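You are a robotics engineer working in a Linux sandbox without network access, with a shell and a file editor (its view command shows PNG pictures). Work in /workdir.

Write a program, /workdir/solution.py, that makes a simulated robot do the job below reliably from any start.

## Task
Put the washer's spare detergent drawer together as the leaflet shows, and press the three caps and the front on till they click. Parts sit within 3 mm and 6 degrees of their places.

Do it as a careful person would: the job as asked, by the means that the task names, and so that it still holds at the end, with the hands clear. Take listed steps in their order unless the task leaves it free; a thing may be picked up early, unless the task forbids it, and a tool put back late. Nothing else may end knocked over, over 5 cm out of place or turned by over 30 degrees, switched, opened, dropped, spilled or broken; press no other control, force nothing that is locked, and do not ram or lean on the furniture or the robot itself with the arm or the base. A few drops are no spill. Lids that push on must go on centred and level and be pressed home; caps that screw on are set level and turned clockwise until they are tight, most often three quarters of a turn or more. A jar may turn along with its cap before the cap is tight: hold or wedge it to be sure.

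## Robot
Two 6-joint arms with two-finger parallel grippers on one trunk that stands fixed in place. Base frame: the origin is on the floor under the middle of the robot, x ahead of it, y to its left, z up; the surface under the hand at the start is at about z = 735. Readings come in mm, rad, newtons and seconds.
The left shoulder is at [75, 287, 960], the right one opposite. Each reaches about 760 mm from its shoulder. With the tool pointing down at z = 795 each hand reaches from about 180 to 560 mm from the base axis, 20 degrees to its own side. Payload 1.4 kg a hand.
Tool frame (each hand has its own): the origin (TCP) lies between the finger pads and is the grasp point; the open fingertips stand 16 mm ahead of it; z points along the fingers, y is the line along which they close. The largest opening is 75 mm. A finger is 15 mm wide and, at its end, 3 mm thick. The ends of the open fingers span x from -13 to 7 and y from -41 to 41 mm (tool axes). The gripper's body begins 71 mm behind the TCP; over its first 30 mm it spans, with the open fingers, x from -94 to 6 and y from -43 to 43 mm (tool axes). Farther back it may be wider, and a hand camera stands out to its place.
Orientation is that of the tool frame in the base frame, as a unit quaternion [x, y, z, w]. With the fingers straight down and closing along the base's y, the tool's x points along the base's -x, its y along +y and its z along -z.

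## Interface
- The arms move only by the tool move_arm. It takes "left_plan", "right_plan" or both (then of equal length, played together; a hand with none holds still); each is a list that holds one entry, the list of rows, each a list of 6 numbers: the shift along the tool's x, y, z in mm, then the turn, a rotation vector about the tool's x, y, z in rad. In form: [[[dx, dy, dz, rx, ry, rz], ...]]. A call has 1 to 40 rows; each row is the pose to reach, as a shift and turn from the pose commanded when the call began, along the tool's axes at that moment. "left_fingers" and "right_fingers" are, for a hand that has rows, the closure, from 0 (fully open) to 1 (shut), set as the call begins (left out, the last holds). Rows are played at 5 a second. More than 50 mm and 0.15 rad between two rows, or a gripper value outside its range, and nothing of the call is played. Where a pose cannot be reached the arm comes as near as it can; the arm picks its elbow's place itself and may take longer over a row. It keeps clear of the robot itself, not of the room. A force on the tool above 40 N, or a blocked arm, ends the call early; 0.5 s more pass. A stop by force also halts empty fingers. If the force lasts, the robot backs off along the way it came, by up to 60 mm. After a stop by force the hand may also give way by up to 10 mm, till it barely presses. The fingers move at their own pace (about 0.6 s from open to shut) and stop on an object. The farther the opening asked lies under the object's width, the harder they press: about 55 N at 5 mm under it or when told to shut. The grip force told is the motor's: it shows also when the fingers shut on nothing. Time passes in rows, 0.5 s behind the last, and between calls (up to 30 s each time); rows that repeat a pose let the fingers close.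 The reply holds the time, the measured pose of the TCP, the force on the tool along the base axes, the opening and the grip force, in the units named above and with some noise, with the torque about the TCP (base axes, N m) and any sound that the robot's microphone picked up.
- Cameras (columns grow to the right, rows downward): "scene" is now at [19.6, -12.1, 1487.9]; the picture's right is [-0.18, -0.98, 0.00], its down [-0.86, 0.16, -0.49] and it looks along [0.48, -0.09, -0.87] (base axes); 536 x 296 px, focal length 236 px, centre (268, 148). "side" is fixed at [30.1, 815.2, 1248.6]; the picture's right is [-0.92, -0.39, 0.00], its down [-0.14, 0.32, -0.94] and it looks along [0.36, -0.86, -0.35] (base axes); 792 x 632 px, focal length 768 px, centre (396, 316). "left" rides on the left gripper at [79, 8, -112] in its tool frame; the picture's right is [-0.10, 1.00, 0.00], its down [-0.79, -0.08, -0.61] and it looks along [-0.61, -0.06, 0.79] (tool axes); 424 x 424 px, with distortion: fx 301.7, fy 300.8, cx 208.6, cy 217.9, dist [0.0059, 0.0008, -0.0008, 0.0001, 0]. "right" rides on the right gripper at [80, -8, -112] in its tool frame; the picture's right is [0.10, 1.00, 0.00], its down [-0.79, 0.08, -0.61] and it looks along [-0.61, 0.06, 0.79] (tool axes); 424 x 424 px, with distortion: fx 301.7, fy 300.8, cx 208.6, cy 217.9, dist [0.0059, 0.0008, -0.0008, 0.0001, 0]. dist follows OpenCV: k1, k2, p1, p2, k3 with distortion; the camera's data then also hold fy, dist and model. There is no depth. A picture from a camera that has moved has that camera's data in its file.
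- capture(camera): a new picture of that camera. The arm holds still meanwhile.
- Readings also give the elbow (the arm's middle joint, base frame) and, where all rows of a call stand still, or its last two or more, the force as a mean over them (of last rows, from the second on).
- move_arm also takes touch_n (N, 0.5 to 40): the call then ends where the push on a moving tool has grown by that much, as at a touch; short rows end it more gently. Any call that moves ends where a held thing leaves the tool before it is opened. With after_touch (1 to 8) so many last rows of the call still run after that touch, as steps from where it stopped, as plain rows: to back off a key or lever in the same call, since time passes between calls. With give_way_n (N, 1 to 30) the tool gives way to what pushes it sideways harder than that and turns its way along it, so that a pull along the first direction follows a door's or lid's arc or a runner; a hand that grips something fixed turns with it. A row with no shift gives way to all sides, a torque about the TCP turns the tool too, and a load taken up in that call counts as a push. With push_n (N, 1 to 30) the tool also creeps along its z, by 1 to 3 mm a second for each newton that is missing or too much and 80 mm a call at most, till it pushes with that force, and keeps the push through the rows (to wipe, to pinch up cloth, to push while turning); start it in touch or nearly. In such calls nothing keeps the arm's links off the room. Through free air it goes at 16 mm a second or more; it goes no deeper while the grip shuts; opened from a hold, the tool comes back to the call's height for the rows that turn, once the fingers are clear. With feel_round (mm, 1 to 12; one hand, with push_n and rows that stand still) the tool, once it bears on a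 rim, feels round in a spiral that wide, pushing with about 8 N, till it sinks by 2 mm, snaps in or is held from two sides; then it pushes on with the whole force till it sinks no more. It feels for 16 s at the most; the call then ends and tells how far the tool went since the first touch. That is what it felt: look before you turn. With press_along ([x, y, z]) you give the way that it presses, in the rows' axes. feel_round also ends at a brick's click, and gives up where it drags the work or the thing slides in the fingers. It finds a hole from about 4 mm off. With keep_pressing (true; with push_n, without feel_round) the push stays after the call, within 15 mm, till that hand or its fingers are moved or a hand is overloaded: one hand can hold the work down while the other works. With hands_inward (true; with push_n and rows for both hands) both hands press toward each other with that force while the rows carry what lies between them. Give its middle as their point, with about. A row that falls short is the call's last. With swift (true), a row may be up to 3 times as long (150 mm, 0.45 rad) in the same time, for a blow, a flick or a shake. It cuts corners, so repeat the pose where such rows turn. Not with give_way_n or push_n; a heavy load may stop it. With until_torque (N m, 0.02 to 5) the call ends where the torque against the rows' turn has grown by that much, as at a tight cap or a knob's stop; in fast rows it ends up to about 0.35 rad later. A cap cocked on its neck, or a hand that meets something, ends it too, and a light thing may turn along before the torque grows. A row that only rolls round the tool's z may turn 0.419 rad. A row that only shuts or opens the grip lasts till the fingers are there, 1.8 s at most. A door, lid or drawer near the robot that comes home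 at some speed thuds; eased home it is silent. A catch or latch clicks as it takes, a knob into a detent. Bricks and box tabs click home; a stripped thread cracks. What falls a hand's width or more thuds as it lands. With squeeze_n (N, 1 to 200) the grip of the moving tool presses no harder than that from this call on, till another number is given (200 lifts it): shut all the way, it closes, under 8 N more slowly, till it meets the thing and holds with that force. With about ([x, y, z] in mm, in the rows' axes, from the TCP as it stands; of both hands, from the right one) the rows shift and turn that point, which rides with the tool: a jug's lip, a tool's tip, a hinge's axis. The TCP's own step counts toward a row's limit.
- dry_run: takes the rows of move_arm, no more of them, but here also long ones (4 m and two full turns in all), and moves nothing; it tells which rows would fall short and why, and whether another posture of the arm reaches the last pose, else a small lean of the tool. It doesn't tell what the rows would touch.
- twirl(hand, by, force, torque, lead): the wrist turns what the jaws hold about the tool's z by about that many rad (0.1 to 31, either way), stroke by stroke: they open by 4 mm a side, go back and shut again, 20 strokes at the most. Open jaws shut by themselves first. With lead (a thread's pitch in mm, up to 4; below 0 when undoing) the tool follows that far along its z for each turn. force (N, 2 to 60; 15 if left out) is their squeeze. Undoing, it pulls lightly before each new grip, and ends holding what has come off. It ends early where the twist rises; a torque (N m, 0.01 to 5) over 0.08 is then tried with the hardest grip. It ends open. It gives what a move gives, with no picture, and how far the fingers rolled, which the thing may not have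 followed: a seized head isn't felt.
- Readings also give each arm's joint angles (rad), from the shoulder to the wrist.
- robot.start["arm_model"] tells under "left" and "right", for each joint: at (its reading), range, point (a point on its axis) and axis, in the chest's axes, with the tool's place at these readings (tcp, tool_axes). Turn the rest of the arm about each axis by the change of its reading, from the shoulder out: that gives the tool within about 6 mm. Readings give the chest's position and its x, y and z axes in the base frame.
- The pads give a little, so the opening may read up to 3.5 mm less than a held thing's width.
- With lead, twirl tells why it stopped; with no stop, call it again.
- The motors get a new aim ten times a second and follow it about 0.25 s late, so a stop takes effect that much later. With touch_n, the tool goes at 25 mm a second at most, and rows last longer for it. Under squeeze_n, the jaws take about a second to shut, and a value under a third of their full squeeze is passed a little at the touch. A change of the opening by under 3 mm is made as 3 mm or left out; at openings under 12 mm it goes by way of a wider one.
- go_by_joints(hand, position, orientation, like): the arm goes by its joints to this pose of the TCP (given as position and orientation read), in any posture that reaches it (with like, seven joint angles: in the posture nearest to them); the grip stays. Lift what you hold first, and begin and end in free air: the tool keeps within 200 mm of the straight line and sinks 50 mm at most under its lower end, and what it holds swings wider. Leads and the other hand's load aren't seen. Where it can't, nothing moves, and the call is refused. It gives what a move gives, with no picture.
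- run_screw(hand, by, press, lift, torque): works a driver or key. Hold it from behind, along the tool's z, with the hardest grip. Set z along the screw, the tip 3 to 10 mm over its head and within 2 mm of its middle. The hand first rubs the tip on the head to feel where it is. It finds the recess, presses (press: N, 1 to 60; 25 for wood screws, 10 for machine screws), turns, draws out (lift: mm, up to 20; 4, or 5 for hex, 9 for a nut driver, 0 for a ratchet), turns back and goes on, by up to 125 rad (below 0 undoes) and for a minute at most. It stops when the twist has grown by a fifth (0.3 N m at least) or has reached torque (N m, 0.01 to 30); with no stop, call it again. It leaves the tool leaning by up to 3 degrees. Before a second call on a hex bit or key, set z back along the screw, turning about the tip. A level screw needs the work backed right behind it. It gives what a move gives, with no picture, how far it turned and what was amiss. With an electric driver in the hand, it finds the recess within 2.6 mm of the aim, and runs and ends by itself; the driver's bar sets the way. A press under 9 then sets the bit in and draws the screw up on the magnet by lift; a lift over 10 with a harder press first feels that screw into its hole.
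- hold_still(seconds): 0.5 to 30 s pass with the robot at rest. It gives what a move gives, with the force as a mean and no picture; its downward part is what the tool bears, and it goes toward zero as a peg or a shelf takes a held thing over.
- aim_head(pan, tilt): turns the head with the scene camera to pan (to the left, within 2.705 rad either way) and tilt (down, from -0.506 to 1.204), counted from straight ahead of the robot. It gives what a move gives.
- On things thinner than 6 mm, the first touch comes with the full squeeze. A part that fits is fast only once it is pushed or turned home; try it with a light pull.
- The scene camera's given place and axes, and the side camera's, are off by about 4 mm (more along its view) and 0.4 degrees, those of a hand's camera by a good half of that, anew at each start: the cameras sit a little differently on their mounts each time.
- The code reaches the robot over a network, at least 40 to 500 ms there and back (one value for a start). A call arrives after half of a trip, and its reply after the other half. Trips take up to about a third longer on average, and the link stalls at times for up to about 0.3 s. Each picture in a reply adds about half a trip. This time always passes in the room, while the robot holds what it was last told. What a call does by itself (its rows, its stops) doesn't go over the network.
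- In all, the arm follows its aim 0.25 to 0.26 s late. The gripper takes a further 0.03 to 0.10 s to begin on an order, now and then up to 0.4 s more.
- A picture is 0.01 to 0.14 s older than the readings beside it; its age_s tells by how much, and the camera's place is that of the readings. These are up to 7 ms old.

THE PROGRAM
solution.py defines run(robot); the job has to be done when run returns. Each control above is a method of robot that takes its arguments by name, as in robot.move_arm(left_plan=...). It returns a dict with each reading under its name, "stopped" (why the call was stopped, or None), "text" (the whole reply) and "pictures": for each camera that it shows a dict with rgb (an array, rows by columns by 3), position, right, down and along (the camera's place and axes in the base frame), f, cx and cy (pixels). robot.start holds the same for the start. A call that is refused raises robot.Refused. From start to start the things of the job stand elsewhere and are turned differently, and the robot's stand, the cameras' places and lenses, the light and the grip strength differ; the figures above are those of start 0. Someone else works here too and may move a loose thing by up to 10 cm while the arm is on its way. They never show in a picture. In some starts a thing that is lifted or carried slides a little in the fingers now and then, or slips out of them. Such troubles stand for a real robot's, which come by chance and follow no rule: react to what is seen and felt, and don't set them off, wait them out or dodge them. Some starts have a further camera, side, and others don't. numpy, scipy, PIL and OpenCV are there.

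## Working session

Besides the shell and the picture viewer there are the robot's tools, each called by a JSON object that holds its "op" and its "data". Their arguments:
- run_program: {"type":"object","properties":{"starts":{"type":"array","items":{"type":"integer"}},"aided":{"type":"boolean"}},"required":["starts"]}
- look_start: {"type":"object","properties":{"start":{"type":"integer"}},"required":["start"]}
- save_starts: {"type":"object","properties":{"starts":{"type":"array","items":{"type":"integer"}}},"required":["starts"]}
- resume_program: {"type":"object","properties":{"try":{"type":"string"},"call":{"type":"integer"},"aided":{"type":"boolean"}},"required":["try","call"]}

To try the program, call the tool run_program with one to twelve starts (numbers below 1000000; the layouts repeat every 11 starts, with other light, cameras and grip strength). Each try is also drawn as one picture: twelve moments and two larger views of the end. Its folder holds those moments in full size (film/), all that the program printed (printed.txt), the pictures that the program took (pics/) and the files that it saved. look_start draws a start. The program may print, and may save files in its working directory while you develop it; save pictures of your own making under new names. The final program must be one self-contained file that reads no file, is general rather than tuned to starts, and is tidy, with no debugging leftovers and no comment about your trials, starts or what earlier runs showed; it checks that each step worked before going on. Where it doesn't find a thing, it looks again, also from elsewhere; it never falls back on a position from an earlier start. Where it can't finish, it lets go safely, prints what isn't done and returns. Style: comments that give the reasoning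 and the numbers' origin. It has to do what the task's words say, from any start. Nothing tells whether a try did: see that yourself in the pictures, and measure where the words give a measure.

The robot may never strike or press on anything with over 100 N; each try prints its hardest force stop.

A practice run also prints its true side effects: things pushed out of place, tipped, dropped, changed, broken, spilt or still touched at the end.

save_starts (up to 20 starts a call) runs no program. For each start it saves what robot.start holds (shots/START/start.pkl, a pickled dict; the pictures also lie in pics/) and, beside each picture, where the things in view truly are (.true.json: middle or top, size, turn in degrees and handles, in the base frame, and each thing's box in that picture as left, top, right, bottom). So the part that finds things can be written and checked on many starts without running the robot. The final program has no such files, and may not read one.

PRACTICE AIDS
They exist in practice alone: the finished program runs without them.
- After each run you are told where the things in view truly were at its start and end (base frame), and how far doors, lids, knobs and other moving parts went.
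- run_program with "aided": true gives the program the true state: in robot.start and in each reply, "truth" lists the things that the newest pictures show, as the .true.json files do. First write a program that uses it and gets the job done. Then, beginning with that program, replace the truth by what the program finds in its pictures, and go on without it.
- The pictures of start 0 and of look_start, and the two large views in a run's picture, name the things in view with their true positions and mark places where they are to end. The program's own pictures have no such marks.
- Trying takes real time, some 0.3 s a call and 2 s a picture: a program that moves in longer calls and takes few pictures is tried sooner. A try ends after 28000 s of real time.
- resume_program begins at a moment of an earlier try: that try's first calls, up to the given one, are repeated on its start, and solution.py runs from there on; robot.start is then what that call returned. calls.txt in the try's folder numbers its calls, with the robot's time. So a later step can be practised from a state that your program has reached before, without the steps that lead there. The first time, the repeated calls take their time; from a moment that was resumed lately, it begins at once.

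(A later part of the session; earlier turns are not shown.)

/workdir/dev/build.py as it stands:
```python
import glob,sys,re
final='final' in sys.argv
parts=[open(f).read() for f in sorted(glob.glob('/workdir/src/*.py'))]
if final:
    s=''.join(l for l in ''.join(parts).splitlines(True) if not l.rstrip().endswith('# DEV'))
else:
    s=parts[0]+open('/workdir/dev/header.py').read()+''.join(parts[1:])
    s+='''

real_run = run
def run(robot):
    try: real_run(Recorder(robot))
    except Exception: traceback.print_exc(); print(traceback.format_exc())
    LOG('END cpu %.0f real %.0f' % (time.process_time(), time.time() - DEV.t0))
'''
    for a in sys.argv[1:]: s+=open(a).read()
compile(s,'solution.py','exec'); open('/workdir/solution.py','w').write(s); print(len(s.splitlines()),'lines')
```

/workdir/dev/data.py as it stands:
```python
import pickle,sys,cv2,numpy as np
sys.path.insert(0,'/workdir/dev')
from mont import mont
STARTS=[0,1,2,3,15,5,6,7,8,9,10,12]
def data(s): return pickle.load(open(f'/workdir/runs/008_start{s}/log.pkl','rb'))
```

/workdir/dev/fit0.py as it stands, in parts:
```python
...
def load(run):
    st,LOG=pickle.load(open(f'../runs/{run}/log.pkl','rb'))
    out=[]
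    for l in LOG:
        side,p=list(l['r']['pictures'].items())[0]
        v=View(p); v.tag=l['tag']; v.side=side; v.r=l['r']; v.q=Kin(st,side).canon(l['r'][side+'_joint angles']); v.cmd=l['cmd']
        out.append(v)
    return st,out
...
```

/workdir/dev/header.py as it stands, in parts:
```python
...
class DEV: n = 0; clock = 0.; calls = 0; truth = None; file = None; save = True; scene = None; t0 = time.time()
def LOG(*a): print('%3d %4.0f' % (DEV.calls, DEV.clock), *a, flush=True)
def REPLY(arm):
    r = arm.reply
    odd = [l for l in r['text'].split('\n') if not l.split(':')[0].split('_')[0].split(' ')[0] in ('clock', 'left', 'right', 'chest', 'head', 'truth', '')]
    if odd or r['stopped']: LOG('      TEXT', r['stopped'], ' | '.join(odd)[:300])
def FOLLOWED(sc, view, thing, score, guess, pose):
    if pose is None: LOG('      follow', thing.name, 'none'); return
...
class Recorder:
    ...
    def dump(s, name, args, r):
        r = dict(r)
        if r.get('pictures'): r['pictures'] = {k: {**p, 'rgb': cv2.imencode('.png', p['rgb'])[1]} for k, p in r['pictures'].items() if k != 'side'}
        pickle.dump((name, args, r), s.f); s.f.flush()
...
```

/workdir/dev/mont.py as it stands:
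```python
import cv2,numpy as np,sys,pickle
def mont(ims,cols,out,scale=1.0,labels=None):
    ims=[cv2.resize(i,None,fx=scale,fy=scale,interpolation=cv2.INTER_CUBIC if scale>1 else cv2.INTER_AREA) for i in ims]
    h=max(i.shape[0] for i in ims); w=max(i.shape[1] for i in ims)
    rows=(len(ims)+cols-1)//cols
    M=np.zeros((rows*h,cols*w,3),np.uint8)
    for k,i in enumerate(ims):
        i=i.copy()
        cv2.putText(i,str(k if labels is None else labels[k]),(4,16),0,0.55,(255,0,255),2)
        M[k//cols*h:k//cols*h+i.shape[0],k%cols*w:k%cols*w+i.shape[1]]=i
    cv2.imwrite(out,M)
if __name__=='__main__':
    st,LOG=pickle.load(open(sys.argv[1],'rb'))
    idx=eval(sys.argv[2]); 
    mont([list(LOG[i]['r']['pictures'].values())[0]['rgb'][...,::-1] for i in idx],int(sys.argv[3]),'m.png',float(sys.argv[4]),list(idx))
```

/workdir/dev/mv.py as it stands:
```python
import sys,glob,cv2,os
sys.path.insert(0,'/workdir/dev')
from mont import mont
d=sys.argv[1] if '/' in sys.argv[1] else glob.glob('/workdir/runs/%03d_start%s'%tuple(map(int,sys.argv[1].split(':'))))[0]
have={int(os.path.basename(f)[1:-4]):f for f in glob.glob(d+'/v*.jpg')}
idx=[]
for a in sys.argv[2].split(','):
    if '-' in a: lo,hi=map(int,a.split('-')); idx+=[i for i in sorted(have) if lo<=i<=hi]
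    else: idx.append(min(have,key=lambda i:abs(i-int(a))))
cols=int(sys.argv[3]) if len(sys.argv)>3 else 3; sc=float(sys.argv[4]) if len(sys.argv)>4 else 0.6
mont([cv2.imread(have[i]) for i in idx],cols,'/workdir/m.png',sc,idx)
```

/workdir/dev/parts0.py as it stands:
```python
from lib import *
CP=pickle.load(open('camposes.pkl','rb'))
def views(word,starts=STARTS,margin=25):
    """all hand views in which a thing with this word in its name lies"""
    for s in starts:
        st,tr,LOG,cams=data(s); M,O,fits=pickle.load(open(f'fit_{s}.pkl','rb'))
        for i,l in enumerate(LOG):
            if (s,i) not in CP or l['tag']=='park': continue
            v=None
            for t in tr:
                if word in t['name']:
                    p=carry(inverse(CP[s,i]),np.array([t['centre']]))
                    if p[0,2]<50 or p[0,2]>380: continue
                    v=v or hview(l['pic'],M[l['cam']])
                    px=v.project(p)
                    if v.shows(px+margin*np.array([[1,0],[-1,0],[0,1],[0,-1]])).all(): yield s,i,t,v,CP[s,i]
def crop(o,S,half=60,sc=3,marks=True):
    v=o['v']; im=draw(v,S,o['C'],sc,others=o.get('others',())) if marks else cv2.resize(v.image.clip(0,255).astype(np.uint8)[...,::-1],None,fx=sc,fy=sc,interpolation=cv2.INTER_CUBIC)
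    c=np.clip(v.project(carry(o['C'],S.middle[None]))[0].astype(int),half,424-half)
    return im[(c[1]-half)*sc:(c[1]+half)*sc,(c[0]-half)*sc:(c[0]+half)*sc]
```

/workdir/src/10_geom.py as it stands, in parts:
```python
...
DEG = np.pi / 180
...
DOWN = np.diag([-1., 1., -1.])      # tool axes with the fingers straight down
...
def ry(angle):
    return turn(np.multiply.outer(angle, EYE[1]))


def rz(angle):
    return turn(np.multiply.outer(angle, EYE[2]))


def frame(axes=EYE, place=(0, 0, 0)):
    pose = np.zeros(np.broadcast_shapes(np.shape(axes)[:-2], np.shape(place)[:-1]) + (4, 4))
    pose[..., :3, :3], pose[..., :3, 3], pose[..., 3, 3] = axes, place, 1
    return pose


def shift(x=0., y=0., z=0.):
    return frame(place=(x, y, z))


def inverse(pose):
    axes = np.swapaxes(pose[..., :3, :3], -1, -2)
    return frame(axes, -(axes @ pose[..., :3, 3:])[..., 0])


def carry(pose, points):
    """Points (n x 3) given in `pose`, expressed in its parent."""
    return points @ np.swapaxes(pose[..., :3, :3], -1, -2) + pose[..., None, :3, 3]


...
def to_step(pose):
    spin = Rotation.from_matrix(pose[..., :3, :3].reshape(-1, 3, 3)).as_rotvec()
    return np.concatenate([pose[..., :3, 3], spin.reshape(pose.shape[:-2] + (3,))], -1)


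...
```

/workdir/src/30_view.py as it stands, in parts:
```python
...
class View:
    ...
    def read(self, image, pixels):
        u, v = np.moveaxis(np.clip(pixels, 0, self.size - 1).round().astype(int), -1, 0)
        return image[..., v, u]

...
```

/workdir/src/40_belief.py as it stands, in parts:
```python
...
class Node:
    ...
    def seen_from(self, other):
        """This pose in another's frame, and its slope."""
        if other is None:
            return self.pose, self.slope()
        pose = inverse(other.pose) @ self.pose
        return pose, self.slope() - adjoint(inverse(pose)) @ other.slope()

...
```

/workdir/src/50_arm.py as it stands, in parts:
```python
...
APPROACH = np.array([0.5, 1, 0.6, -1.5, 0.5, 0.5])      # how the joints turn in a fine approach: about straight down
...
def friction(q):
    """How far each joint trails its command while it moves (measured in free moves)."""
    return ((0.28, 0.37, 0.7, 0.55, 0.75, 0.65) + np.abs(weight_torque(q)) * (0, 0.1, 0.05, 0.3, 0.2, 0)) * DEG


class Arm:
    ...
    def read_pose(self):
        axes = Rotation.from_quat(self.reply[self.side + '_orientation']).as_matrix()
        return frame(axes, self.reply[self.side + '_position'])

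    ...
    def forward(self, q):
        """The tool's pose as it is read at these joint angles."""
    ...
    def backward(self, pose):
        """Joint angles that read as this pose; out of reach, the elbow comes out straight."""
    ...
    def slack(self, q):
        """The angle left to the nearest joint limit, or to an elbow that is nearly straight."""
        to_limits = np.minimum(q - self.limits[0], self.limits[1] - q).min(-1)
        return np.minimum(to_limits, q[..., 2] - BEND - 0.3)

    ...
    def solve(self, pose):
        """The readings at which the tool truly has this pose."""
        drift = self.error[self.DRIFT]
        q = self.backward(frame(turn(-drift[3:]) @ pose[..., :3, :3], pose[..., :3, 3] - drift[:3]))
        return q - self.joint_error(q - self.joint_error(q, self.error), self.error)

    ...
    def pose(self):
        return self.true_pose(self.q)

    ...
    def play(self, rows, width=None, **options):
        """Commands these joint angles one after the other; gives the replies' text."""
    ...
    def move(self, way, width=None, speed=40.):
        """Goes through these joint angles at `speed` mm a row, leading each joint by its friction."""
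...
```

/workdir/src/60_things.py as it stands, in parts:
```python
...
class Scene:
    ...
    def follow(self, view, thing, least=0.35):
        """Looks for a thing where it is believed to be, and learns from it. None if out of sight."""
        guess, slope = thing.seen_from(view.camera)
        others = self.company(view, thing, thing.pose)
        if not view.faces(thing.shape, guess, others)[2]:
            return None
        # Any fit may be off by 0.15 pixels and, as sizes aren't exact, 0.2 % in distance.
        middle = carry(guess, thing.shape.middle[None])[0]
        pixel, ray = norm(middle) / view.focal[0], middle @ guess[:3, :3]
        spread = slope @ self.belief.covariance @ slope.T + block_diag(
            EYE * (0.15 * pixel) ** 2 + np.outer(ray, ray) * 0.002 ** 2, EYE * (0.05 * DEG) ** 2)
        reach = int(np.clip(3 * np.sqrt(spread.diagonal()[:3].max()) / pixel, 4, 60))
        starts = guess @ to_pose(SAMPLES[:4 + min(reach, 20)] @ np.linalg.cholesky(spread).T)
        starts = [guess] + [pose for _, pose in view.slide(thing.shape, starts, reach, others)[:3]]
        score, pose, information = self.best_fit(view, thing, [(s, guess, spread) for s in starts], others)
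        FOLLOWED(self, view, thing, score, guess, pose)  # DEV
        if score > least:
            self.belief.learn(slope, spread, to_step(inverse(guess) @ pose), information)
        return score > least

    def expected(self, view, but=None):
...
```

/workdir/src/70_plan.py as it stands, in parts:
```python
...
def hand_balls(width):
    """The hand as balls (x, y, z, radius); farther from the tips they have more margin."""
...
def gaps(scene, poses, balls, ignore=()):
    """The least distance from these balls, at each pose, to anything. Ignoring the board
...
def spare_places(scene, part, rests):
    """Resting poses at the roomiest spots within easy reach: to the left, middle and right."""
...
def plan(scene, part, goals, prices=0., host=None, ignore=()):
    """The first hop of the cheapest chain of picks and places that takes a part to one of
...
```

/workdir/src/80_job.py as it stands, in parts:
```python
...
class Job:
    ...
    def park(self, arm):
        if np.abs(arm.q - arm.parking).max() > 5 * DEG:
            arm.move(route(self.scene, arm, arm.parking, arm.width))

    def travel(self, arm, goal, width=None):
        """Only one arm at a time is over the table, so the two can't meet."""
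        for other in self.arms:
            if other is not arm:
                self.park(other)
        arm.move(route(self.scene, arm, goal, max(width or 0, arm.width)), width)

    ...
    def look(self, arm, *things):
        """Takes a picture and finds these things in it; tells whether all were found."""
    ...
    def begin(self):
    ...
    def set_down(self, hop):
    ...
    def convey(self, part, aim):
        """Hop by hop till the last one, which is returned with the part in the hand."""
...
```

View /workdir/m0.png

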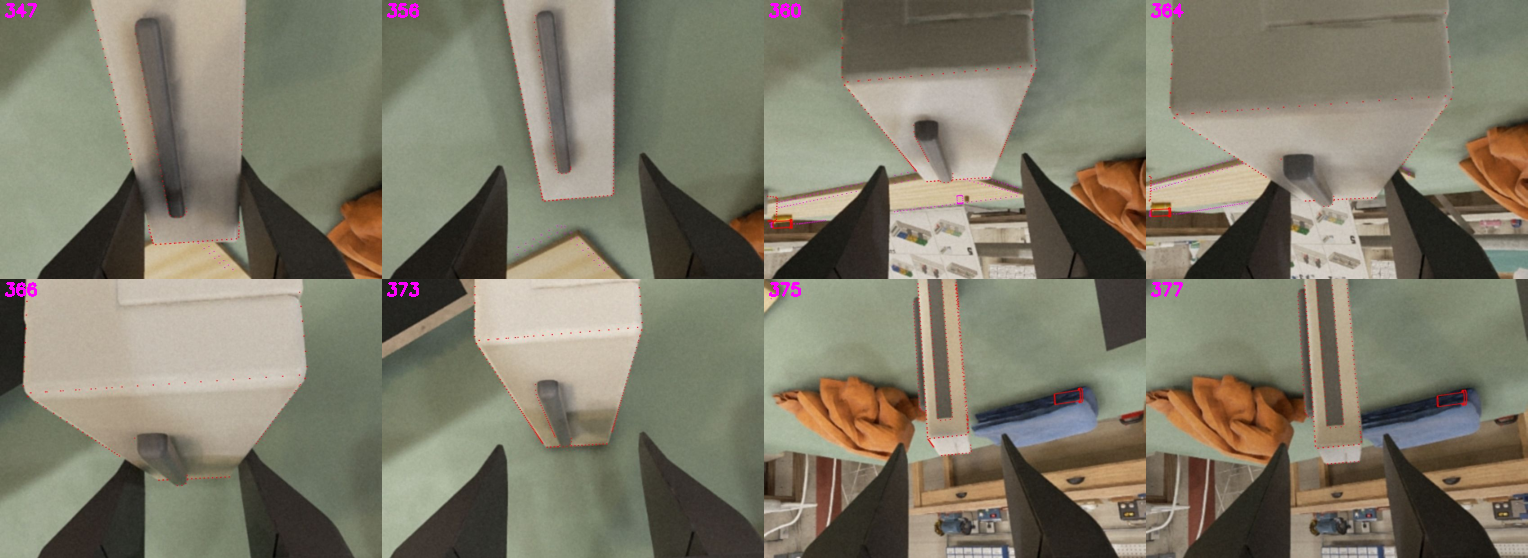

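View /workdir/m.png

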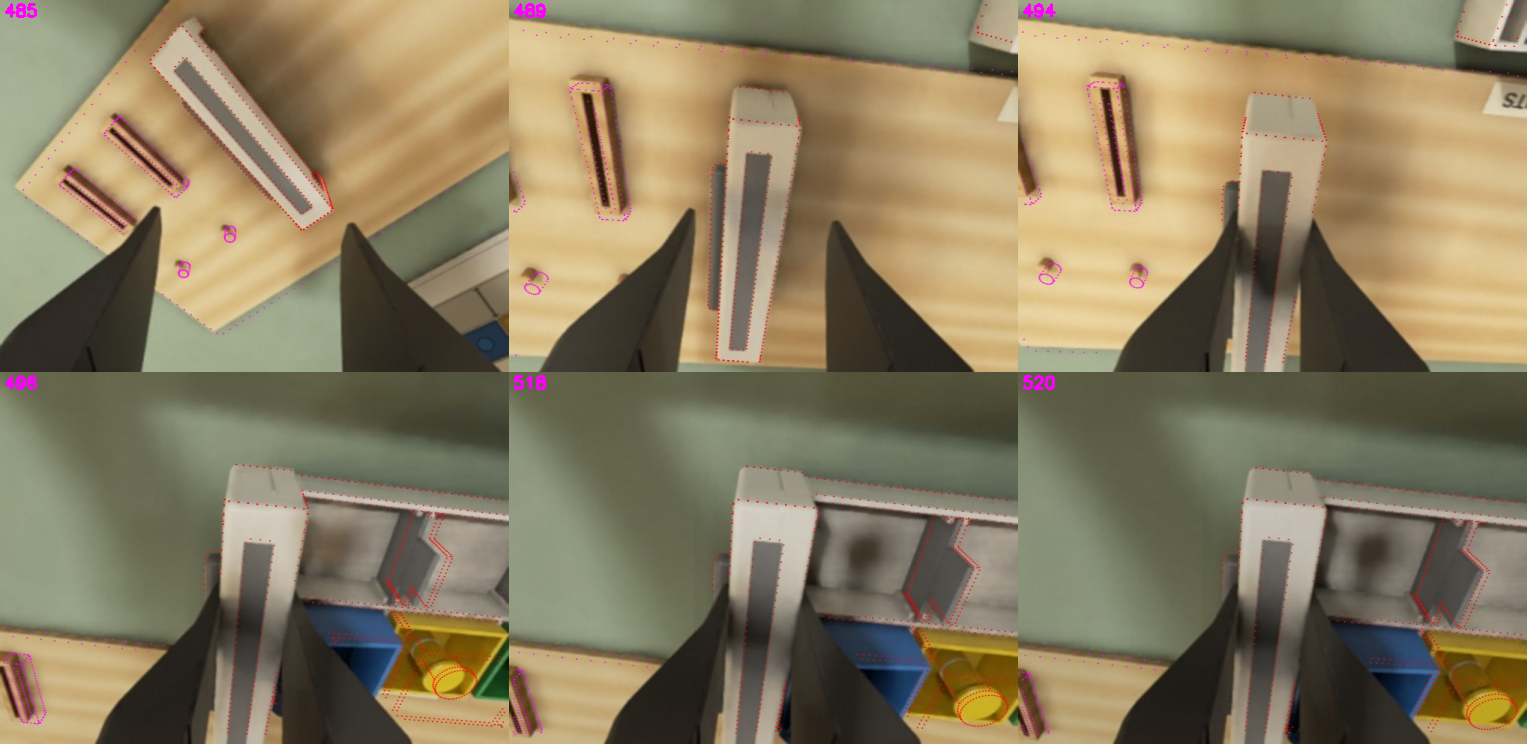

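```bash
cd /workdir/dev; export OMP_NUM_THREADS=1; cat m_front.py | head -60; python3 - <<'E'
from data import *
for s in STARTS:
    st,tr,LOG,cams=data(s)
    print(s,[(i,l['tag']) for i,l in enumerate(LOG) if 'front' in l['tag']],[t['tilt'] for t in tr if 'front' in t['name']])
E
ls /workdir/runs/00[2-7]*/pics | head -80
```

```text
from parts0 import *
p=dict(a=-13,b=13,W=71.6,H=52.6,z0=0.3,px=-1.6,bz=34,ci=63.75,ty=52,tz=21.5,tx=-6.5,s0=-4,s1=5.7,sy=60.5,hy=44.5,hx=21,h0=30,h1=39,hc=2.5)
def make(p,arg=None):
    g=type('P',(),p)
    L=[box(g.px,g.b,-g.W,g.W,g.z0,g.H),box(g.a,g.b,-g.W,g.W,g.bz,g.H),box(g.a,g.b,g.ci,g.W,g.z0,g.H),box(g.a,g.b,-g.W,-g.ci,g.z0,g.H),box(g.a,g.tx,-g.ty,g.ty,g.tz,g.bz+1)]
    L=[(b,WHITE) for b in L]+[(box(g.s0,g.s1,-g.sy,g.sy,g.H-1,g.H+0.3),GREY),(box(g.b-1,g.hx,-g.hy,g.hy,g.h0,g.h1),GREY)]
    return L
S=Shape(make(p),3); obs=[]
for s,i,t,v,W in views('front',margin=30):
    if t['tilt']==0: Cs=[inverse(W)@frame(rz(t['yaw']*DEG),t['centre'])@shift(-4,0,-26.5)]
    else: Cs=[inverse(W)@frame(rz((t['yaw']+a)*DEG)@ry(-90*DEG),t['centre'])@shift(-4,0,-26.5) for a in(0,180)]
    if norm(Cs[0][:3,3])>330: continue
    sp=np.diag([2.5,2.5,2.5,.01,.01,.01])**2
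    r=[find(v,S,C,sp,12,2)+(C,a) for a,C in enumerate(Cs)]; F,sh,I,C,a=max(r,key=lambda r:r[1])
    if t['tilt']: print(s,a,round(sh,2),end='; ')
    obs.append(dict(v=v,C=F,guess=C,spread=sp,s=sh,min=0.4,t=t))
print(len(obs))
p=bundle(obs,make,p,[k for k in p if k!='hc'],6)
S=Shape(make(p),3)
oo=obs[::4][:12]
mont([crop(o,S,110,2) for o in oo],4,'../m.png',1)
print(np.array([o['s'] for o in obs])); E=np.array([to_step(inverse(o['guess'])@o['C']) for o in obs])/[1,1,1,DEG,DEG,DEG]; print(E.mean(0),E.std(0))
0 [(22, 'drawer front')] [90]
1 [(21, 'drawer front')] [90]
2 [(22, 'drawer front')] [90]
3 [(21, 'drawer front')] [0]
15 [(21, 'drawer front')] [0]
5 [(22, 'drawer front')] [90]
6 [(22, 'drawer front')] [0]
7 [(22, 'drawer front')] [0]
8 [(22, 'drawer front')] [0]
9 [(22, 'drawer front')] [90]
10 [(22, 'drawer front')] [90]
12 [(21, 'drawer front')] [90]
/workdir/runs/002_start4/pics:
000_left.json
000_left.png
000_right.json
000_right.png
000_scene.json
000_scene.png
000_side.json
000_side.png

/workdir/runs/003_start4/pics:
000_left.json
000_left.png
000_right.json
000_right.png
000_scene.json
000_scene.png
000_side.json
000_side.png
002_right.json
002_right.png

/workdir/runs/004_start4/pics:
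000_left.json
000_left.png
000_right.json
000_right.png
000_scene.json
000_scene.png
000_side.json
000_side.png
002_right.json
002_right.png
005_right.json
005_right.png
007_right.json
007_right.png
010_right.json
010_right.png
012_right.json
012_right.png
014_right.json
014_right.png
017_right.json
017_right.png
020_right.json
020_right.png
022_right.json
022_right.png
025_right.json
025_right.png
027_right.json
027_right.png
030_right.json
030_right.png
032_right.json
032_right.png
035_right.json
035_right.png
039_left.json
039_left.png
041_left.json
041_left.png
043_left.json
043_left.png
046_left.json
046_left.png
049_left.json
049_left.png

/workdir/runs/005_start4/pics:
000_left.json
000_left.png
000_right.json
000_right.png
000_scene.json
000_scene.png
000_side.json
000_side.png
002_left.json
```

```bash
cd /workdir; df -h . | tail -1; F='stops so far|^left|^right|^chest|^head|^heard'; grep -Ev "$F" runs/009_start6/printed.txt | awk '($1>=9 && $1<=46) || ($1>=88 && $1<=100) || ($1>=158&&$1<=168)|| ($1>=200&&$1<=208)' | cut -c1-130; python3 dev/mv.py 9:6 15,19,23,25,31,94,96,98,167 3 0.55
```

```text
/dev/vda        252G  2.2G   80G   3% /
 10   24       follow shell 0.84 jump 13.9 5.0
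 13   37       follow shell 0.70 jump 13.6 2.0
 13   37   hop shell right 7.7 3 lean 30 last True [280.   0. 735.]
 15   45       follow shell 0.64 jump 2.0 0.3
 15   45   hop shell right 6.6 3 lean 30 last True [280.   0. 735.]
 17   48       follow shell 0.57 jump 3.3 0.3
 19   52    approach [ 2.8 -0.2  0.5 -0.2  0.2  0.2]
 20   54    gripped 2.8 3
 22   57       follow shell 0.58 jump 0.8 0.2
 24   61       follow shell 0.17 jump 2.5 2.5
 30   72       follow shell 0.14 jump 15.3 2.8
 32   77       follow shell 0.28 jump 20.3 0.8
 34   81       follow shell 0.22 jump 14.8 2.8
 38   87       follow shell 0.21 jump 16.7 2.5
 40   91       follow shell 0.31 jump 21.6 0.7
 42   96       follow shell 0.26 jump 20.1 3.1
 88  195       follow second divider 0.56 jump 1.1 0.3
 88  195   hop second divider right 0.4 2.7 lean 0 last True [307.  11. 738.]
 90  198       follow second divider 0.50 jump 1.8 0.1
 91  200    approach [-0.1  0.9 -0.8 -0.   0.3 -0. ]
 92  202    gripped 2.4 2.7
 94  205       follow second divider 0.48 jump 0.3 0.4
 96  210       follow second divider 0.54 jump 0.2 0.3
 96  210       follow shell 0.68 jump 2.1 0.5
 97  213    settle [ 1.41 -0.59  0.13] [ 0.33 -0.03  0.05  0.04 -0.23  0.19]
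 98  216    settle [-0.77 -1.21  2.49] [-0.09  0.34  0.05 -0.54  0.23  0.02]
 99  218       TEXT stopped in row 6 (right hand): the held thing left the tool; the commanded pose is now the measured one stoppe
158  339    gripped 55.5 56
160  342       follow yellow insert 0.59 jump 1.0 0.3
162  347       follow yellow insert 0.48 jump 0.2 0.3
162  347       follow shell 0.37 jump 5.8 1.4
163  350    settle [-1.14  0.19  1.5 ] [ 0.02 -0.03  0.41 -0.67  0.2   0.14]
164  354    settle [-1.51  0.26  1.  ] [ 0.14  0.02  0.18 -0.44  0.09  0.14]
165  357    settle [-2.23 -2.06  1.48] [ 0.25 -0.03  0.47 -0.44  0.32  0.14]
166  360    settle [-3.1   1.41  1.27] [ 0.25  0.55 -0.61 -0.04  0.2  -0.09]
167  363    settle [-0.64 -0.21  1.01] [ 0.06 -0.03  0.3  -0.42  0.09 -0.09]
168  363       follow yellow insert 0.44 jump 0.3 0.8
168  363       follow shell 0.28 jump 3.9 0.6
200  431       follow green insert 0.60 jump 1.6 0.3
202  435    approach [-2.6 -4.  -2.5  0.5 -0.5  0.2]
203  437    gripped 55.4 56
205  440       follow green insert 0.63 jump 0.8 0.4
207  448       follow green insert 0.49 jump 3.3 5.6
207  448       follow shell 0.18 jump 17.8 3.5
```

View /workdir/m.png

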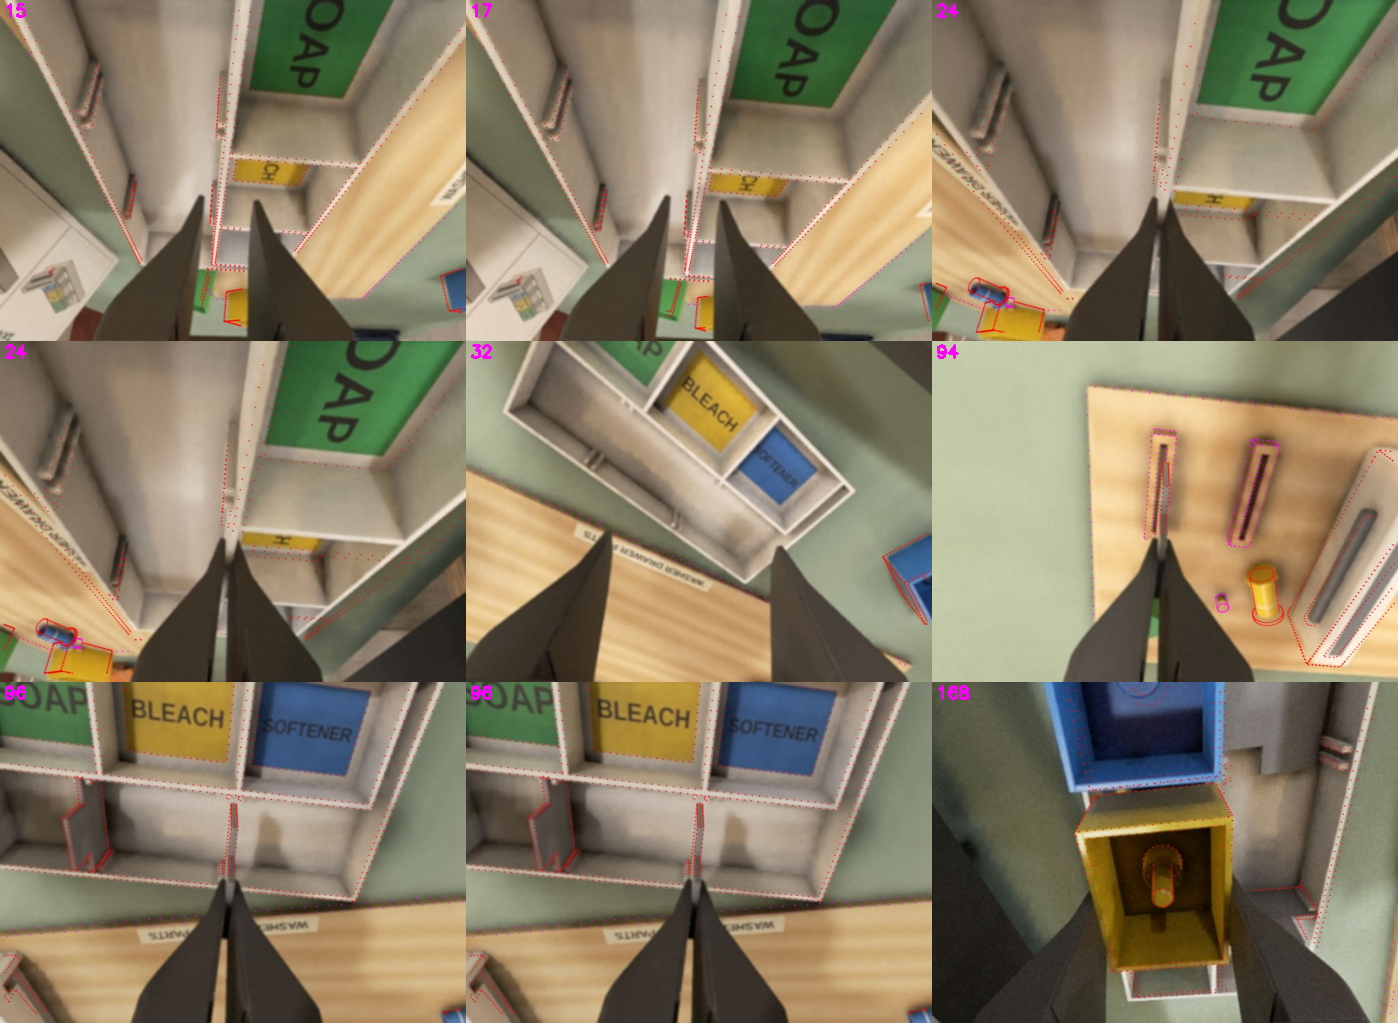

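```bash
cd /workdir; cat > dev/rec.py <<'E'
import pickle,glob,sys,cv2,numpy as np
np.set_printoptions(suppress=True,linewidth=220,precision=2)
def rundir(tag): return glob.glob('/workdir/runs/%03d_start%s'%tuple(map(int,tag.split(':'))))[0]
def records(tag,pics=False):
    f=open(rundir(tag)+'/rec.pkl','rb'); out=[]
    while True:
        try: n,a,r=pickle.load(f)
        except EOFError: return out
        if pics:
            for p in r.get('pictures',{}).values(): p['rgb']=cv2.imdecode(p['rgb'],1)
        out.append((n,a,r))
def short(t): return ''.join(w[0] for w in t['name'].split())
if __name__=='__main__':
    R=records(sys.argv[1]); lo,hi=map(int,sys.argv[2].split('-')); pat=sys.argv[3] if len(sys.argv)>3 else None
    for i in range(lo,min(hi+1,len(R))):
        n,a,r=R[i]; s='left' if 'left_plan' in a or a.get('camera')=='left' or a.get('hand')=='left' else 'right'
        o='%d %s %s '%(i,n[:4],s[0])
        if s+'_position' in r: o+='t%.1f rows %d %s F%s w%.1f g%.0f %s'%(r['clock'],len(a.get(s+'_plan',[[]])[0]),r[s+'_position'],r[s+'_wrist_force'],r[s+'_width'],r[s+'_gripper_force'],r['stopped'] or '')
        if pat and n=='capture': o+=' '.join('%s %s y%s t%s'%(short(t),[int(v) for v in t['centre']],t.get('yaw'),t.get('tilt')) for t in r.get('truth',[]) if any(p in t['name'] for p in pat.split(',')))
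        print(o[:220])
E
python3 dev/rec.py 9:6 13-32 shell,front; python3 dev/rec.py 9:6 92-103 divider; python3 dev/rec.py 9:6 377-384 front; cat runs/009_start6/calls.txt | sed -n 20,26p | cut -c1-200
```

```text
13 capt r dds [548, 6, 762] y79.0 t0 df [478, -193, 770] y-88.0 t0
14 move r t44.7 rows 26 [538.8, -21.8, 815.0] F[-2.1, -0.6, -1.7] w22.1 g0 
15 capt r dds [548, 6, 762] y79.0 t0 df [478, -193, 770] y-88.0 t0
16 move r t47.6 rows 8 [543.7, -13.6, 803.0] F[0.6, -0.4, -0.6] w22.1 g0 
17 capt r dds [548, 6, 762] y79.0 t0 df [478, -193, 770] y-88.0 t0
18 move r t50.3 rows 8 [543.5, 1.7, 780.1] F[0.1, -0.2, 1.1] w22.1 g0 
19 move r t52.3 rows 7 [545.1, 2.3, 779.3] F[-2.4, -1.6, 0.8] w22.1 g0 
20 move r t54.3 rows 7 [545.2, 1.3, 778.9] F[-6.2, -3.0, 0.2] w2.8 g27 
21 move r t57.0 rows 10 [537.4, -4.3, 806.9] F[-2.1, 0.0, -3.3] w2.8 g26 
22 capt r dds [539, 1, 789] y79.0 t3 df [478, -193, 770] y-88.0 t0
23 move r t60.6 rows 13 [271.8, -9.4, 802.5] F[0.3, 0.7, -3.0] w2.8 g27 
24 capt r dds [277, -8, 776] y80.0 t3 df [478, -193, 770] y-88.0 t0
25 move l t61.9 rows 2 [82.6, 559.8, 993.3] F[-0.3, 1.1, 0.3] w75.0 g0 
26 move r t63.0 rows 2 [270.4, -11.3, 801.4] F[-1.3, -0.4, -1.8] w2.8 g26 
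27 move r t65.0 rows 7 [270.3, -11.4, 801.4] F[-0.7, -0.3, -1.7] w18.8 g0 
28 move r t67.8 rows 10 [266.7, -32.4, 839.5] F[0.4, 1.6, -0.4] w18.8 g0 
29 move r t72.3 rows 13 [273.1, -0.9, 913.8] F[-0.4, -1.3, -1.2] w74.9 g0 
30 capt r dds [273, -11, 753] y80.0 t0 df [478, -193, 770] y-88.0 t0
31 move r t77.1 rows 19 [274.6, 2.3, 915.8] F[1.3, 2.0, 0.3] w74.9 g0 
32 capt r dds [273, -11, 753] y80.0 t0 df [478, -193, 770] y-88.0 t0
92 move r t202.2 rows 7 [446.0, -327.2, 797.1] F[-1.8, 0.2, -0.5] w2.4 g27 
93 move r t204.8 rows 10 [445.8, -327.3, 839.5] F[-2.3, -0.3, -1.3] w2.4 g27 
94 capt r d [293, -71, 767] y-100.0 t0 d [446, -328, 814] y-89.0 t0
95 move r t209.5 rows 19 [304.7, 20.7, 848.5] F[-0.7, 0.1, 0.8] w2.4 g27 
96 capt r d [293, -71, 767] y-100.0 t0 d [305, 13, 819] y-100.0 t0
97 move r t213.1 rows 13 [307.7, 20.4, 830.1] F[-1.0, -1.9, -0.5] w2.4 g27 
98 move r t216.3 rows 13 [305.8, 20.0, 832.7] F[-3.6, -1.9, 0.6] w2.2 g27 
99 move r t218.0 rows 13 [304.7, 19.2, 831.0] F[0.9, 0.5, 1.6] w0.0 g40 stopped in row 6 (right hand): the held thing left the tool; the commanded pose is now the measured one
100 move r t219.6 rows 5 [303.3, 15.2, 877.5] F[-0.1, -1.2, -2.3] w0.0 g40 
101 go_b r t220.4 rows 0 [303.1, 14.5, 877.0] F[-1.8, -2.4, -0.6] w0.0 g40 
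102 move l t221.4 rows 2 [83.0, 559.7, 993.3] F[-0.1, 0.3, -0.3] w75.0 g0 
103 move r t222.4 rows 2 [303.6, 14.1, 876.8] F[-1.0, -0.4, -0.3] w0.0 g40 
377 capt l df [269, 452, 807] y-29.0 t90
378 move l t851.5 rows 8 [254.7, 441.3, 882.1] F[-0.1, -1.5, -1.0] w53.4 g0 
379 move l t853.5 rows 7 [254.7, 441.3, 882.1] F[0.6, -1.2, 0.1] w26.7 g25 
380 move l t855.9 rows 10 [253.3, 440.5, 926.8] F[0.1, -0.1, -2.8] w7.9 g0 stopped in row 9 (left hand): the held thing left the tool; the commanded pose is now the measured one
381 move l t857.7 rows 5 [254.1, 441.2, 979.3] F[1.2, -0.1, -1.6] w0.0 g0 
382 go_b l t858.5 rows 0 [252.8, 440.7, 978.2] F[-0.1, -0.7, -1.0] w0.0 g0 
383 move l t859.5 rows 2 [252.9, 440.5, 978.1] F[0.7, 0.9, -0.7] w0.0 g0 
384 move l t861.5 rows 7 [253.0, 440.4, 978.1] F[-0.3, -0.5, 0.2] w15.9 g0 
20 54.3 s move_arm
21 57.0 s move_arm
22 57.0 s capture
23 60.6 s move_arm
24 60.7 s capture
25 61.9 s move_arm
26 63.0 s move_arm
```

```bash
cd /workdir; python3 dev/rec.py 9:6 36-94 front | grep capt | cut -c1-80 | awk '{k=$4$5$6$7$8$9; if(k!=p)print; p=k}'; python3 dev/rec.py 9:6 46-58 front;  python3 dev/rec.py 9:4 345-392 "green s"; python3 - <<'E'
import sys; sys.path.insert(0,'dev')
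from rec import *
for tag in '9:4','9:6':
  for i,(n,a,r) in enumerate(records(tag)):
    if i==0: continue
    L=[l for l in r.get('text','').split('\n') if not l.split(':')[0] in r and 'allow a turn' not in l and 'stops so' not in l and not l.startswith(('head','truth','chest'))]
    if L and n!='capture': print(tag,i,' | '.join(L)[:260])
E
```

```text
38 capt r df [478, -193, 770] y-88.0 t0
46 aim_ r t106.8 rows 0 [82.6, -560.8, 992.7] F[0.3, 0.6, -0.4] w74.9 g0 
47 capt r df [478, -193, 770] y-88.0 t0
48 move r t113.0 rows 20 [446.6, -264.9, 911.4] F[0.9, 0.0, 0.5] w74.9 g0 
49 capt r df [478, -193, 770] y-88.0 t0
50 move r t115.7 rows 8 [442.9, -268.2, 840.3] F[-2.3, 0.0, -0.7] w25.5 g0 
51 capt r df [478, -193, 770] y-88.0 t0
52 move r t118.3 rows 8 [444.1, -267.9, 820.8] F[-0.7, 0.2, -0.6] w21.4 g0 
53 capt r df [478, -193, 770] y-88.0 t0
54 move r t120.8 rows 8 [444.5, -266.2, 794.6] F[1.3, 0.1, -0.7] w21.4 g0 
55 move r t122.8 rows 7 [444.2, -266.3, 794.5] F[-1.9, -1.5, -1.2] w2.4 g22 
56 move r t125.4 rows 10 [444.2, -266.2, 837.0] F[1.8, -0.1, -0.2] w2.4 g22 
57 capt r df [478, -193, 770] y-88.0 t0
58 move r t129.3 rows 15 [288.1, -63.7, 842.7] F[0.1, -0.5, -0.5] w2.4 g22 
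345 move r t779.8 rows 12 [253.8, -381.2, 797.2] F[-0.9, -0.3, -0.8] w41.7 g23 
346 capt r gsc [257, -380, 789] y150.0 t85
347 move r t782.5 rows 9 [253.9, -381.4, 762.8] F[-0.3, -0.4, -0.2] w41.7 g22 
348 move r t783.9 rows 8 [252.7, -381.0, 754.6] F[1.0, 0.7, 1.6] w41.7 g23 
349 move r t785.0 rows 8 [248.0, -379.4, 753.1] F[0.7, -0.4, 3.2] w41.7 g22 
350 move r t786.0 rows 2 [238.2, -376.3, 754.4] F[0.8, -0.2, -0.5] w41.7 g23 
351 move r t788.0 rows 7 [228.2, -373.5, 756.2] F[2.1, -1.8, -1.6] w61.6 g0 
352 move r t790.4 rows 9 [220.4, -367.5, 803.6] F[1.6, 0.2, -0.3] w61.6 g0 
353 capt r gsc [232, -375, 746] y173.0 t85
354 move r t793.2 rows 9 [232.5, -374.2, 887.0] F[1.3, 0.6, -0.2] w74.8 g0 
355 capt r gsc [232, -375, 746] y173.0 t85
356 move r t799.8 rows 22 [212.9, -425.7, 792.9] F[-0.3, -0.2, 0.4] w41.7 g0 
357 capt r gsc [232, -375, 746] y173.0 t85
358 move r t803.5 rows 8 [211.1, -409.8, 778.5] F[0.4, -0.5, -1.7] w41.7 g0 
359 capt r gsc [232, -375, 746] y173.0 t85
360 move r t804.5 rows 9 [209.1, -408.1, 778.9] F[0.9, -0.9, 0.0] w41.7 g0 
361 move r t805.3 rows 9 [208.8, -408.2, 778.9] F[1.5, -0.9, -0.2] w41.7 g0 
362 move r t806.1 rows 7 [208.1, -407.4, 778.4] F[1.3, -1.3, -0.9] w29.7 g0 
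363 move l t807.1 rows 2 [81.4, 560.3, 994.4] F[-0.4, -0.2, -0.5] w38.6 g0 
364 move r t808.1 rows 2 [206.7, -404.8, 778.6] F[0.7, -1.5, -1.5] w0.0 g44 
365 move r t810.1 rows 7 [204.9, -402.7, 779.2] F[1.6, -1.4, -1.3] w16.0 g0 
366 move r t812.5 rows 9 [204.5, -427.3, 813.6] F[0.5, -0.1, -0.5] w16.0 g0 
367 move r t816.1 rows 15 [84.2, -558.6, 996.4] F[0.3, -0.5, -0.5] w16.0 g0 
368 aim_ r t817.1 rows 0 [84.2, -558.5, 996.4] F[0.5, 1.3, -1.0] w16.0 g0 
369 capt r gsc [232, -375, 746] y173.0 t85
370 move r t823.9 rows 14 [226.6, -370.5, 874.4] F[-1.1, 0.3, 0.5] w75.0 g0 
371 capt r gsc [232, -375, 746] y173.0 t85
372 move r t829.0 rows 14 [223.9, -421.9, 789.3] F[1.1, 0.9, 1.0] w42.3 g0 
373 capt r gsc [232, -375, 746] y173.0 t85
374 move r t832.6 rows 8 [220.5, -409.4, 774.0] F[-1.0, 0.7, 0.4] w42.3 g0 
375 capt r gsc [232, -375, 746] y173.0 t85
376 move r t835.0 rows 8 [221.0, -393.8, 754.0] F[0.0, 0.2, 0.5] w42.3 g0 
377 move r t837.0 rows 7 [222.6, -396.9, 752.5] F[0.4, -1.4, 0.3] w42.3 g0 
378 move r t839.0 rows 7 [220.1, -394.0, 752.9] F[0.7, 0.5, 0.1] w23.0 g22 
379 move r t841.4 rows 9 [216.6, -387.6, 798.0] F[-0.7, 0.6, -0.2] w23.0 g21 
380 capt r gsc [221, -365, 791] y173.0 t86
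381 move r t849.7 rows 37 [329.7, 296.6, 826.1] F[-1.2, -2.4, 0.4] w23.0 g22 
382 capt r gsc [332, 297, 796] y-55.0 t2
383 move r t852.4 rows 9 [329.6, 297.2, 791.4] F[-0.7, -2.1, 0.0] w23.0 g21 
384 move r t854.5 rows 8 [330.4, 299.2, 786.1] F[0.7, 1.1, 0.4] w23.0 g21 
385 move r t855.5 rows 2 [328.5, 300.3, 786.4] F[-1.0, -4.5, 0.0] w23.0 g21 
386 move r t857.5 rows 7 [327.8, 301.0, 789.0] F[-2.1, -7.7, 0.5] w42.0 g0 
387 move r t860.1 rows 10 [300.3, 278.1, 815.1] F[0.1, 2.0, -1.1] w42.0 g0 
388 capt r gsc [334, 299, 756] y-55.0 t0
389 move r t868.8 rows 38 [82.9, -559.1, 996.1] F[0.2, 0.8, -0.2] w42.0 g0 
390 move l t873.0 rows 18 [334.9, 296.3, 825.6] F[-1.0, 0.0, -0.2] w41.7 g0 
391 capt l gsc [302, 373, 746] y4.0 t85
392 move l t874.3 rows 2 [334.8, 297.0, 825.4] F[-1.5, -0.3, -0.7] w41.7 g0 
```

```bash
cd /workdir; python3 dev/rec.py 9:6 58-90 front | cut -c1-90 | grep -v "rows 13" | tail -22; python3 - <<'E'
import sys; sys.path.insert(0,'/workdir/dev')
from rec import *
R=records('9:4')
for i in (348,350,360,386): print(i,[l for l in R[i][2]['text'].split('\n') if not l.startswith(('left_','right_','chest','head','clock','truth'))])
print(R[348][2].keys()); print(R[348][2]['right_joint angles'],R[348][2]['right_orientation'])
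p=R[346][2]['pictures']['right']; print({k:v for k,v in p.items() if k!='rgb'})
E
```

```text
58 move r t129.3 rows 15 [288.1, -63.7, 842.7] F[0.1, -0.5, -0.5] w2.4 g22 
59 capt r df [478, -193, 770] y-88.0 t0
65 capt r df [478, -193, 770] y-88.0 t0
67 capt r df [478, -193, 770] y-88.0 t0
73 capt r df [478, -193, 770] y-88.0 t0
75 capt r df [478, -193, 770] y-88.0 t0
76 move r t172.1 rows 8 [291.5, -62.4, 815.8] F[-1.1, -0.8, -0.1] w2.4 g22 
77 move r t174.5 rows 9 [291.6, -63.2, 793.6] F[-0.9, -1.0, -0.8] w2.4 g22 
78 move r t175.5 rows 2 [291.5, -63.2, 793.7] F[-0.9, -0.4, 0.0] w2.4 g22 
79 move r t177.7 rows 7 [291.5, -63.4, 793.6] F[-1.4, -0.4, 0.0] w11.4 g0 
80 move r t180.3 rows 10 [292.5, -62.5, 836.4] F[1.5, 1.2, -0.8] w11.4 g0 
81 capt r df [478, -193, 770] y-88.0 t0
82 move r t186.1 rows 24 [81.6, -561.0, 993.8] F[0.9, 1.5, -1.6] w11.4 g0 
83 aim_ r t187.1 rows 0 [81.8, -561.0, 993.7] F[0.6, 0.8, -1.0] w11.4 g0 
84 capt r df [478, -193, 770] y-88.0 t0
85 move r t192.5 rows 19 [447.3, -327.0, 912.1] F[-0.3, -0.3, -0.3] w74.7 g0 
86 capt r df [478, -193, 770] y-88.0 t0
87 move r t195.2 rows 8 [445.5, -329.8, 841.5] F[1.9, -0.2, 0.7] w22.1 g0 
88 capt r df [478, -193, 770] y-88.0 t0
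89 move r t197.8 rows 8 [444.6, -329.5, 821.8] F[-0.1, -0.3, 0.3] w22.1 g0 
90 capt r df [478, -193, 770] y-88.0 t0
348 ["right hand out of reach, approached as far as the arm can: row 4 (row 4: the arm would meet the robot's body; short by 3.0 mm and 0.0 rad)", "right joints allow a turn about the tool's z of: [2.094, -1.745]"]
350 ["right joints allow a turn about the tool's z of: [1.92, -1.745]"]
360 ["right hand out of reach, approached as far as the arm can: row 1 (row 1: the arm would meet the robot's body; short by 11.0 mm and 0.035 rad)", "right joints allow a turn about the tool's z of: [0.175, -2.793]"]
386 ["right joints allow a turn about the tool's z of: [1.745, -2.269]"]
dict_keys(['stopped', 'text', 'clock', 'left_position', 'left_orientation', 'left_wrist_force', 'left_moment', 'left_width', 'left_gripper_force', 'left_joint angles', 'left_elbow', 'right_position', 'right_orientation', 'right_wrist_force', 'right_moment', 'right_width', 'right_gripper_force', 'right_joint angles', 'right_elbow', 'right hand out of reach, approached as far as the arm can', "right joints allow a turn about the tool's z of", 'chest position', 'chest axes', 'head pan, tilt', 'truth', 'pictures'])
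[-0.276, 0.363, 0.0, 2.454, 0.321, 1.653, -0.274] [0.001, 0.999, -0.04, -0.009]
{'position': array([ 175.1, -381.7,  909.9]), 'right': array([-0.1 ,  0.99, -0.08]), 'down': array([0.8 , 0.12, 0.59]), 'along': array([ 0.6, -0. , -0.8]), 'f': 301.7, 'cx': 208.6, 'cy': 217.9, 'fy': 300.8, 'dist': array([ 0.01,  0.  , -0.  ,  0.  ,  0.  ]), 'model': 'radial', 'age_s': 0.039}
```

```bash
cd /workdir; export OMP_NUM_THREADS=1
python3 - <<'E'
p='src/60_things.py'; s=open(p).read()
s=s.replace("        return score > least\n","        return bool(score > least)\n")
open(p,'w').write(s)
p='dev/header.py'; s=open(p).read()
s=s.replace("def LOG(*a): print('%3d %4.0f' % (DEV.calls, DEV.clock), *a, flush=True)",
"""def LOG(*a):
    if DEV.file is None: DEV.file = open('log.txt' if DEV.save else '/dev/stdout', 'a')
    print('%3d %4.0f' % (DEV.calls, DEV.clock), *a, file=DEV.file, flush=True)""")
s=s.replace("""    odd = [l for l in r['text'].split('\\n') if not l.split(':')[0].split('_')[0].split(' ')[0] in ('clock', 'left', 'right', 'chest', 'head', 'truth', '')]
    if odd or r['stopped']: LOG('      TEXT', r['stopped'], ' | '.join(odd)[:300])""",
"""    odd = [l for l in r['text'].split('\\n') if l and not l.startswith(('clock', 'left_', 'right_', 'chest', 'head ', 'truth', 'stops so', 'left joints', 'right joints'))]
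    if odd: LOG('      TEXT', ' | '.join(odd)[:200])""")
open(p,'w').write(s)
E
cat > dev/e1.py <<'E'

def real_run(robot):
    job = Job(robot); sc = job.scene; job.begin(); L, R = job.arms
    job.park(L)
    job.travel(R, R.solve(frame(DOWN, (330, -200, 860))))
    rng = np.random.default_rng(int(abs(R.q[0]) * 1e4)); out = []
    for arm in (R,):
        n = 0
        while n < 330:
            lean = rng.uniform(0, 52) * DEG; b = rng.uniform(0, 6.3)
            T = frame(rz(b) @ ry(lean) @ rz(-b) @ DOWN @ rz(rng.uniform(0, 6.3)), (rng.uniform(190, 360), rng.uniform(-520, 300), rng.uniform(748, 880)))
            q = arm.backward(T)
            if arm.slack(q) < 4 * DEG: continue
            B = hand_balls(50); P = carry(T, B[:, :3])
            g = (np.hypot(np.maximum(P[:, 0] - 135, 0), np.maximum(P[:, 2] - 895, 0)) - B[:, 3]).min()
            if not (-15 < g < 45 or (T[1, 3] > 120 and rng.random() < 0.3)): continue
            way = arm.forward(np.linspace(arm.q, q, 5)[1:])
            try: t = robot.dry_run(right_plan=[to_step(inverse(arm.command) @ way).round(5).tolist()])['text']
            except robot.Refused as e: t = 'REFUSED ' + str(e)
            out.append((T, q, t)); n += 1
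    pickle.dump(out, open('dry.pkl', 'wb'))
    res = []
    for place in ((300, 0, 830), (330, -100, 830), (270, 80, 830)):
        for inc in (0.05, 0.1, 0.2, 0.1):
            goal = R.solve(frame(DOWN, place)); S = np.sign(APPROACH)
            R.move([goal - 3 * DEG * APPROACH])
            c = goal + friction(goal) * S
            R.play(c - np.outer(0.6 ** np.arange(7), 2.4 * DEG * APPROACH)); c = c - 0.6 ** 6 * 2.4 * DEG * APPROACH
            tr = [(c, R.q, R.read_pose())]
            R.play([c] * 4); tr.append((c, R.q, R.read_pose()))
            for k in range(8):
                R.play([c + 0.5 * inc * DEG * S, c + inc * DEG * S]); c = c + inc * DEG * S
                tr.append((c, R.q, R.read_pose()))
            res.append((inc, tr))
    pickle.dump(res, open('creep.pkl', 'wb'))
    f = sc.front
    job.set_down(job.convey(f, lambda: plan(sc, f, spare_places(sc, f, [f.rests[2]]))))
    shots = []
    for yaw in range(0, 360, 30):
        for h, lean in ((-40, 50), (0, 50), (40, 45)):
            axes = f.pose[:3, :3] @ f.rests[2].T @ rz(yaw * DEG) @ ry(-lean * DEG) @ DOWN
            T = frame(axes, f.centre + Z * (h + 45)) @ shift(z=-110)
            q = R.solve(T)
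            if R.slack(q) < 4 * DEG or gaps(sc, T[None], hand_balls(75))[0] < 15 or T[0, 3] < 230: continue
            job.travel(R, q, 75); job.look(R, f); shots.append((DEV.calls, yaw, h, f.seen_from(R.camera)[0]))
    pickle.dump(shots, open('shots.pkl', 'wb'))
E
python3 dev/build.py dev/e1.py
```

```text
1720 lines
```

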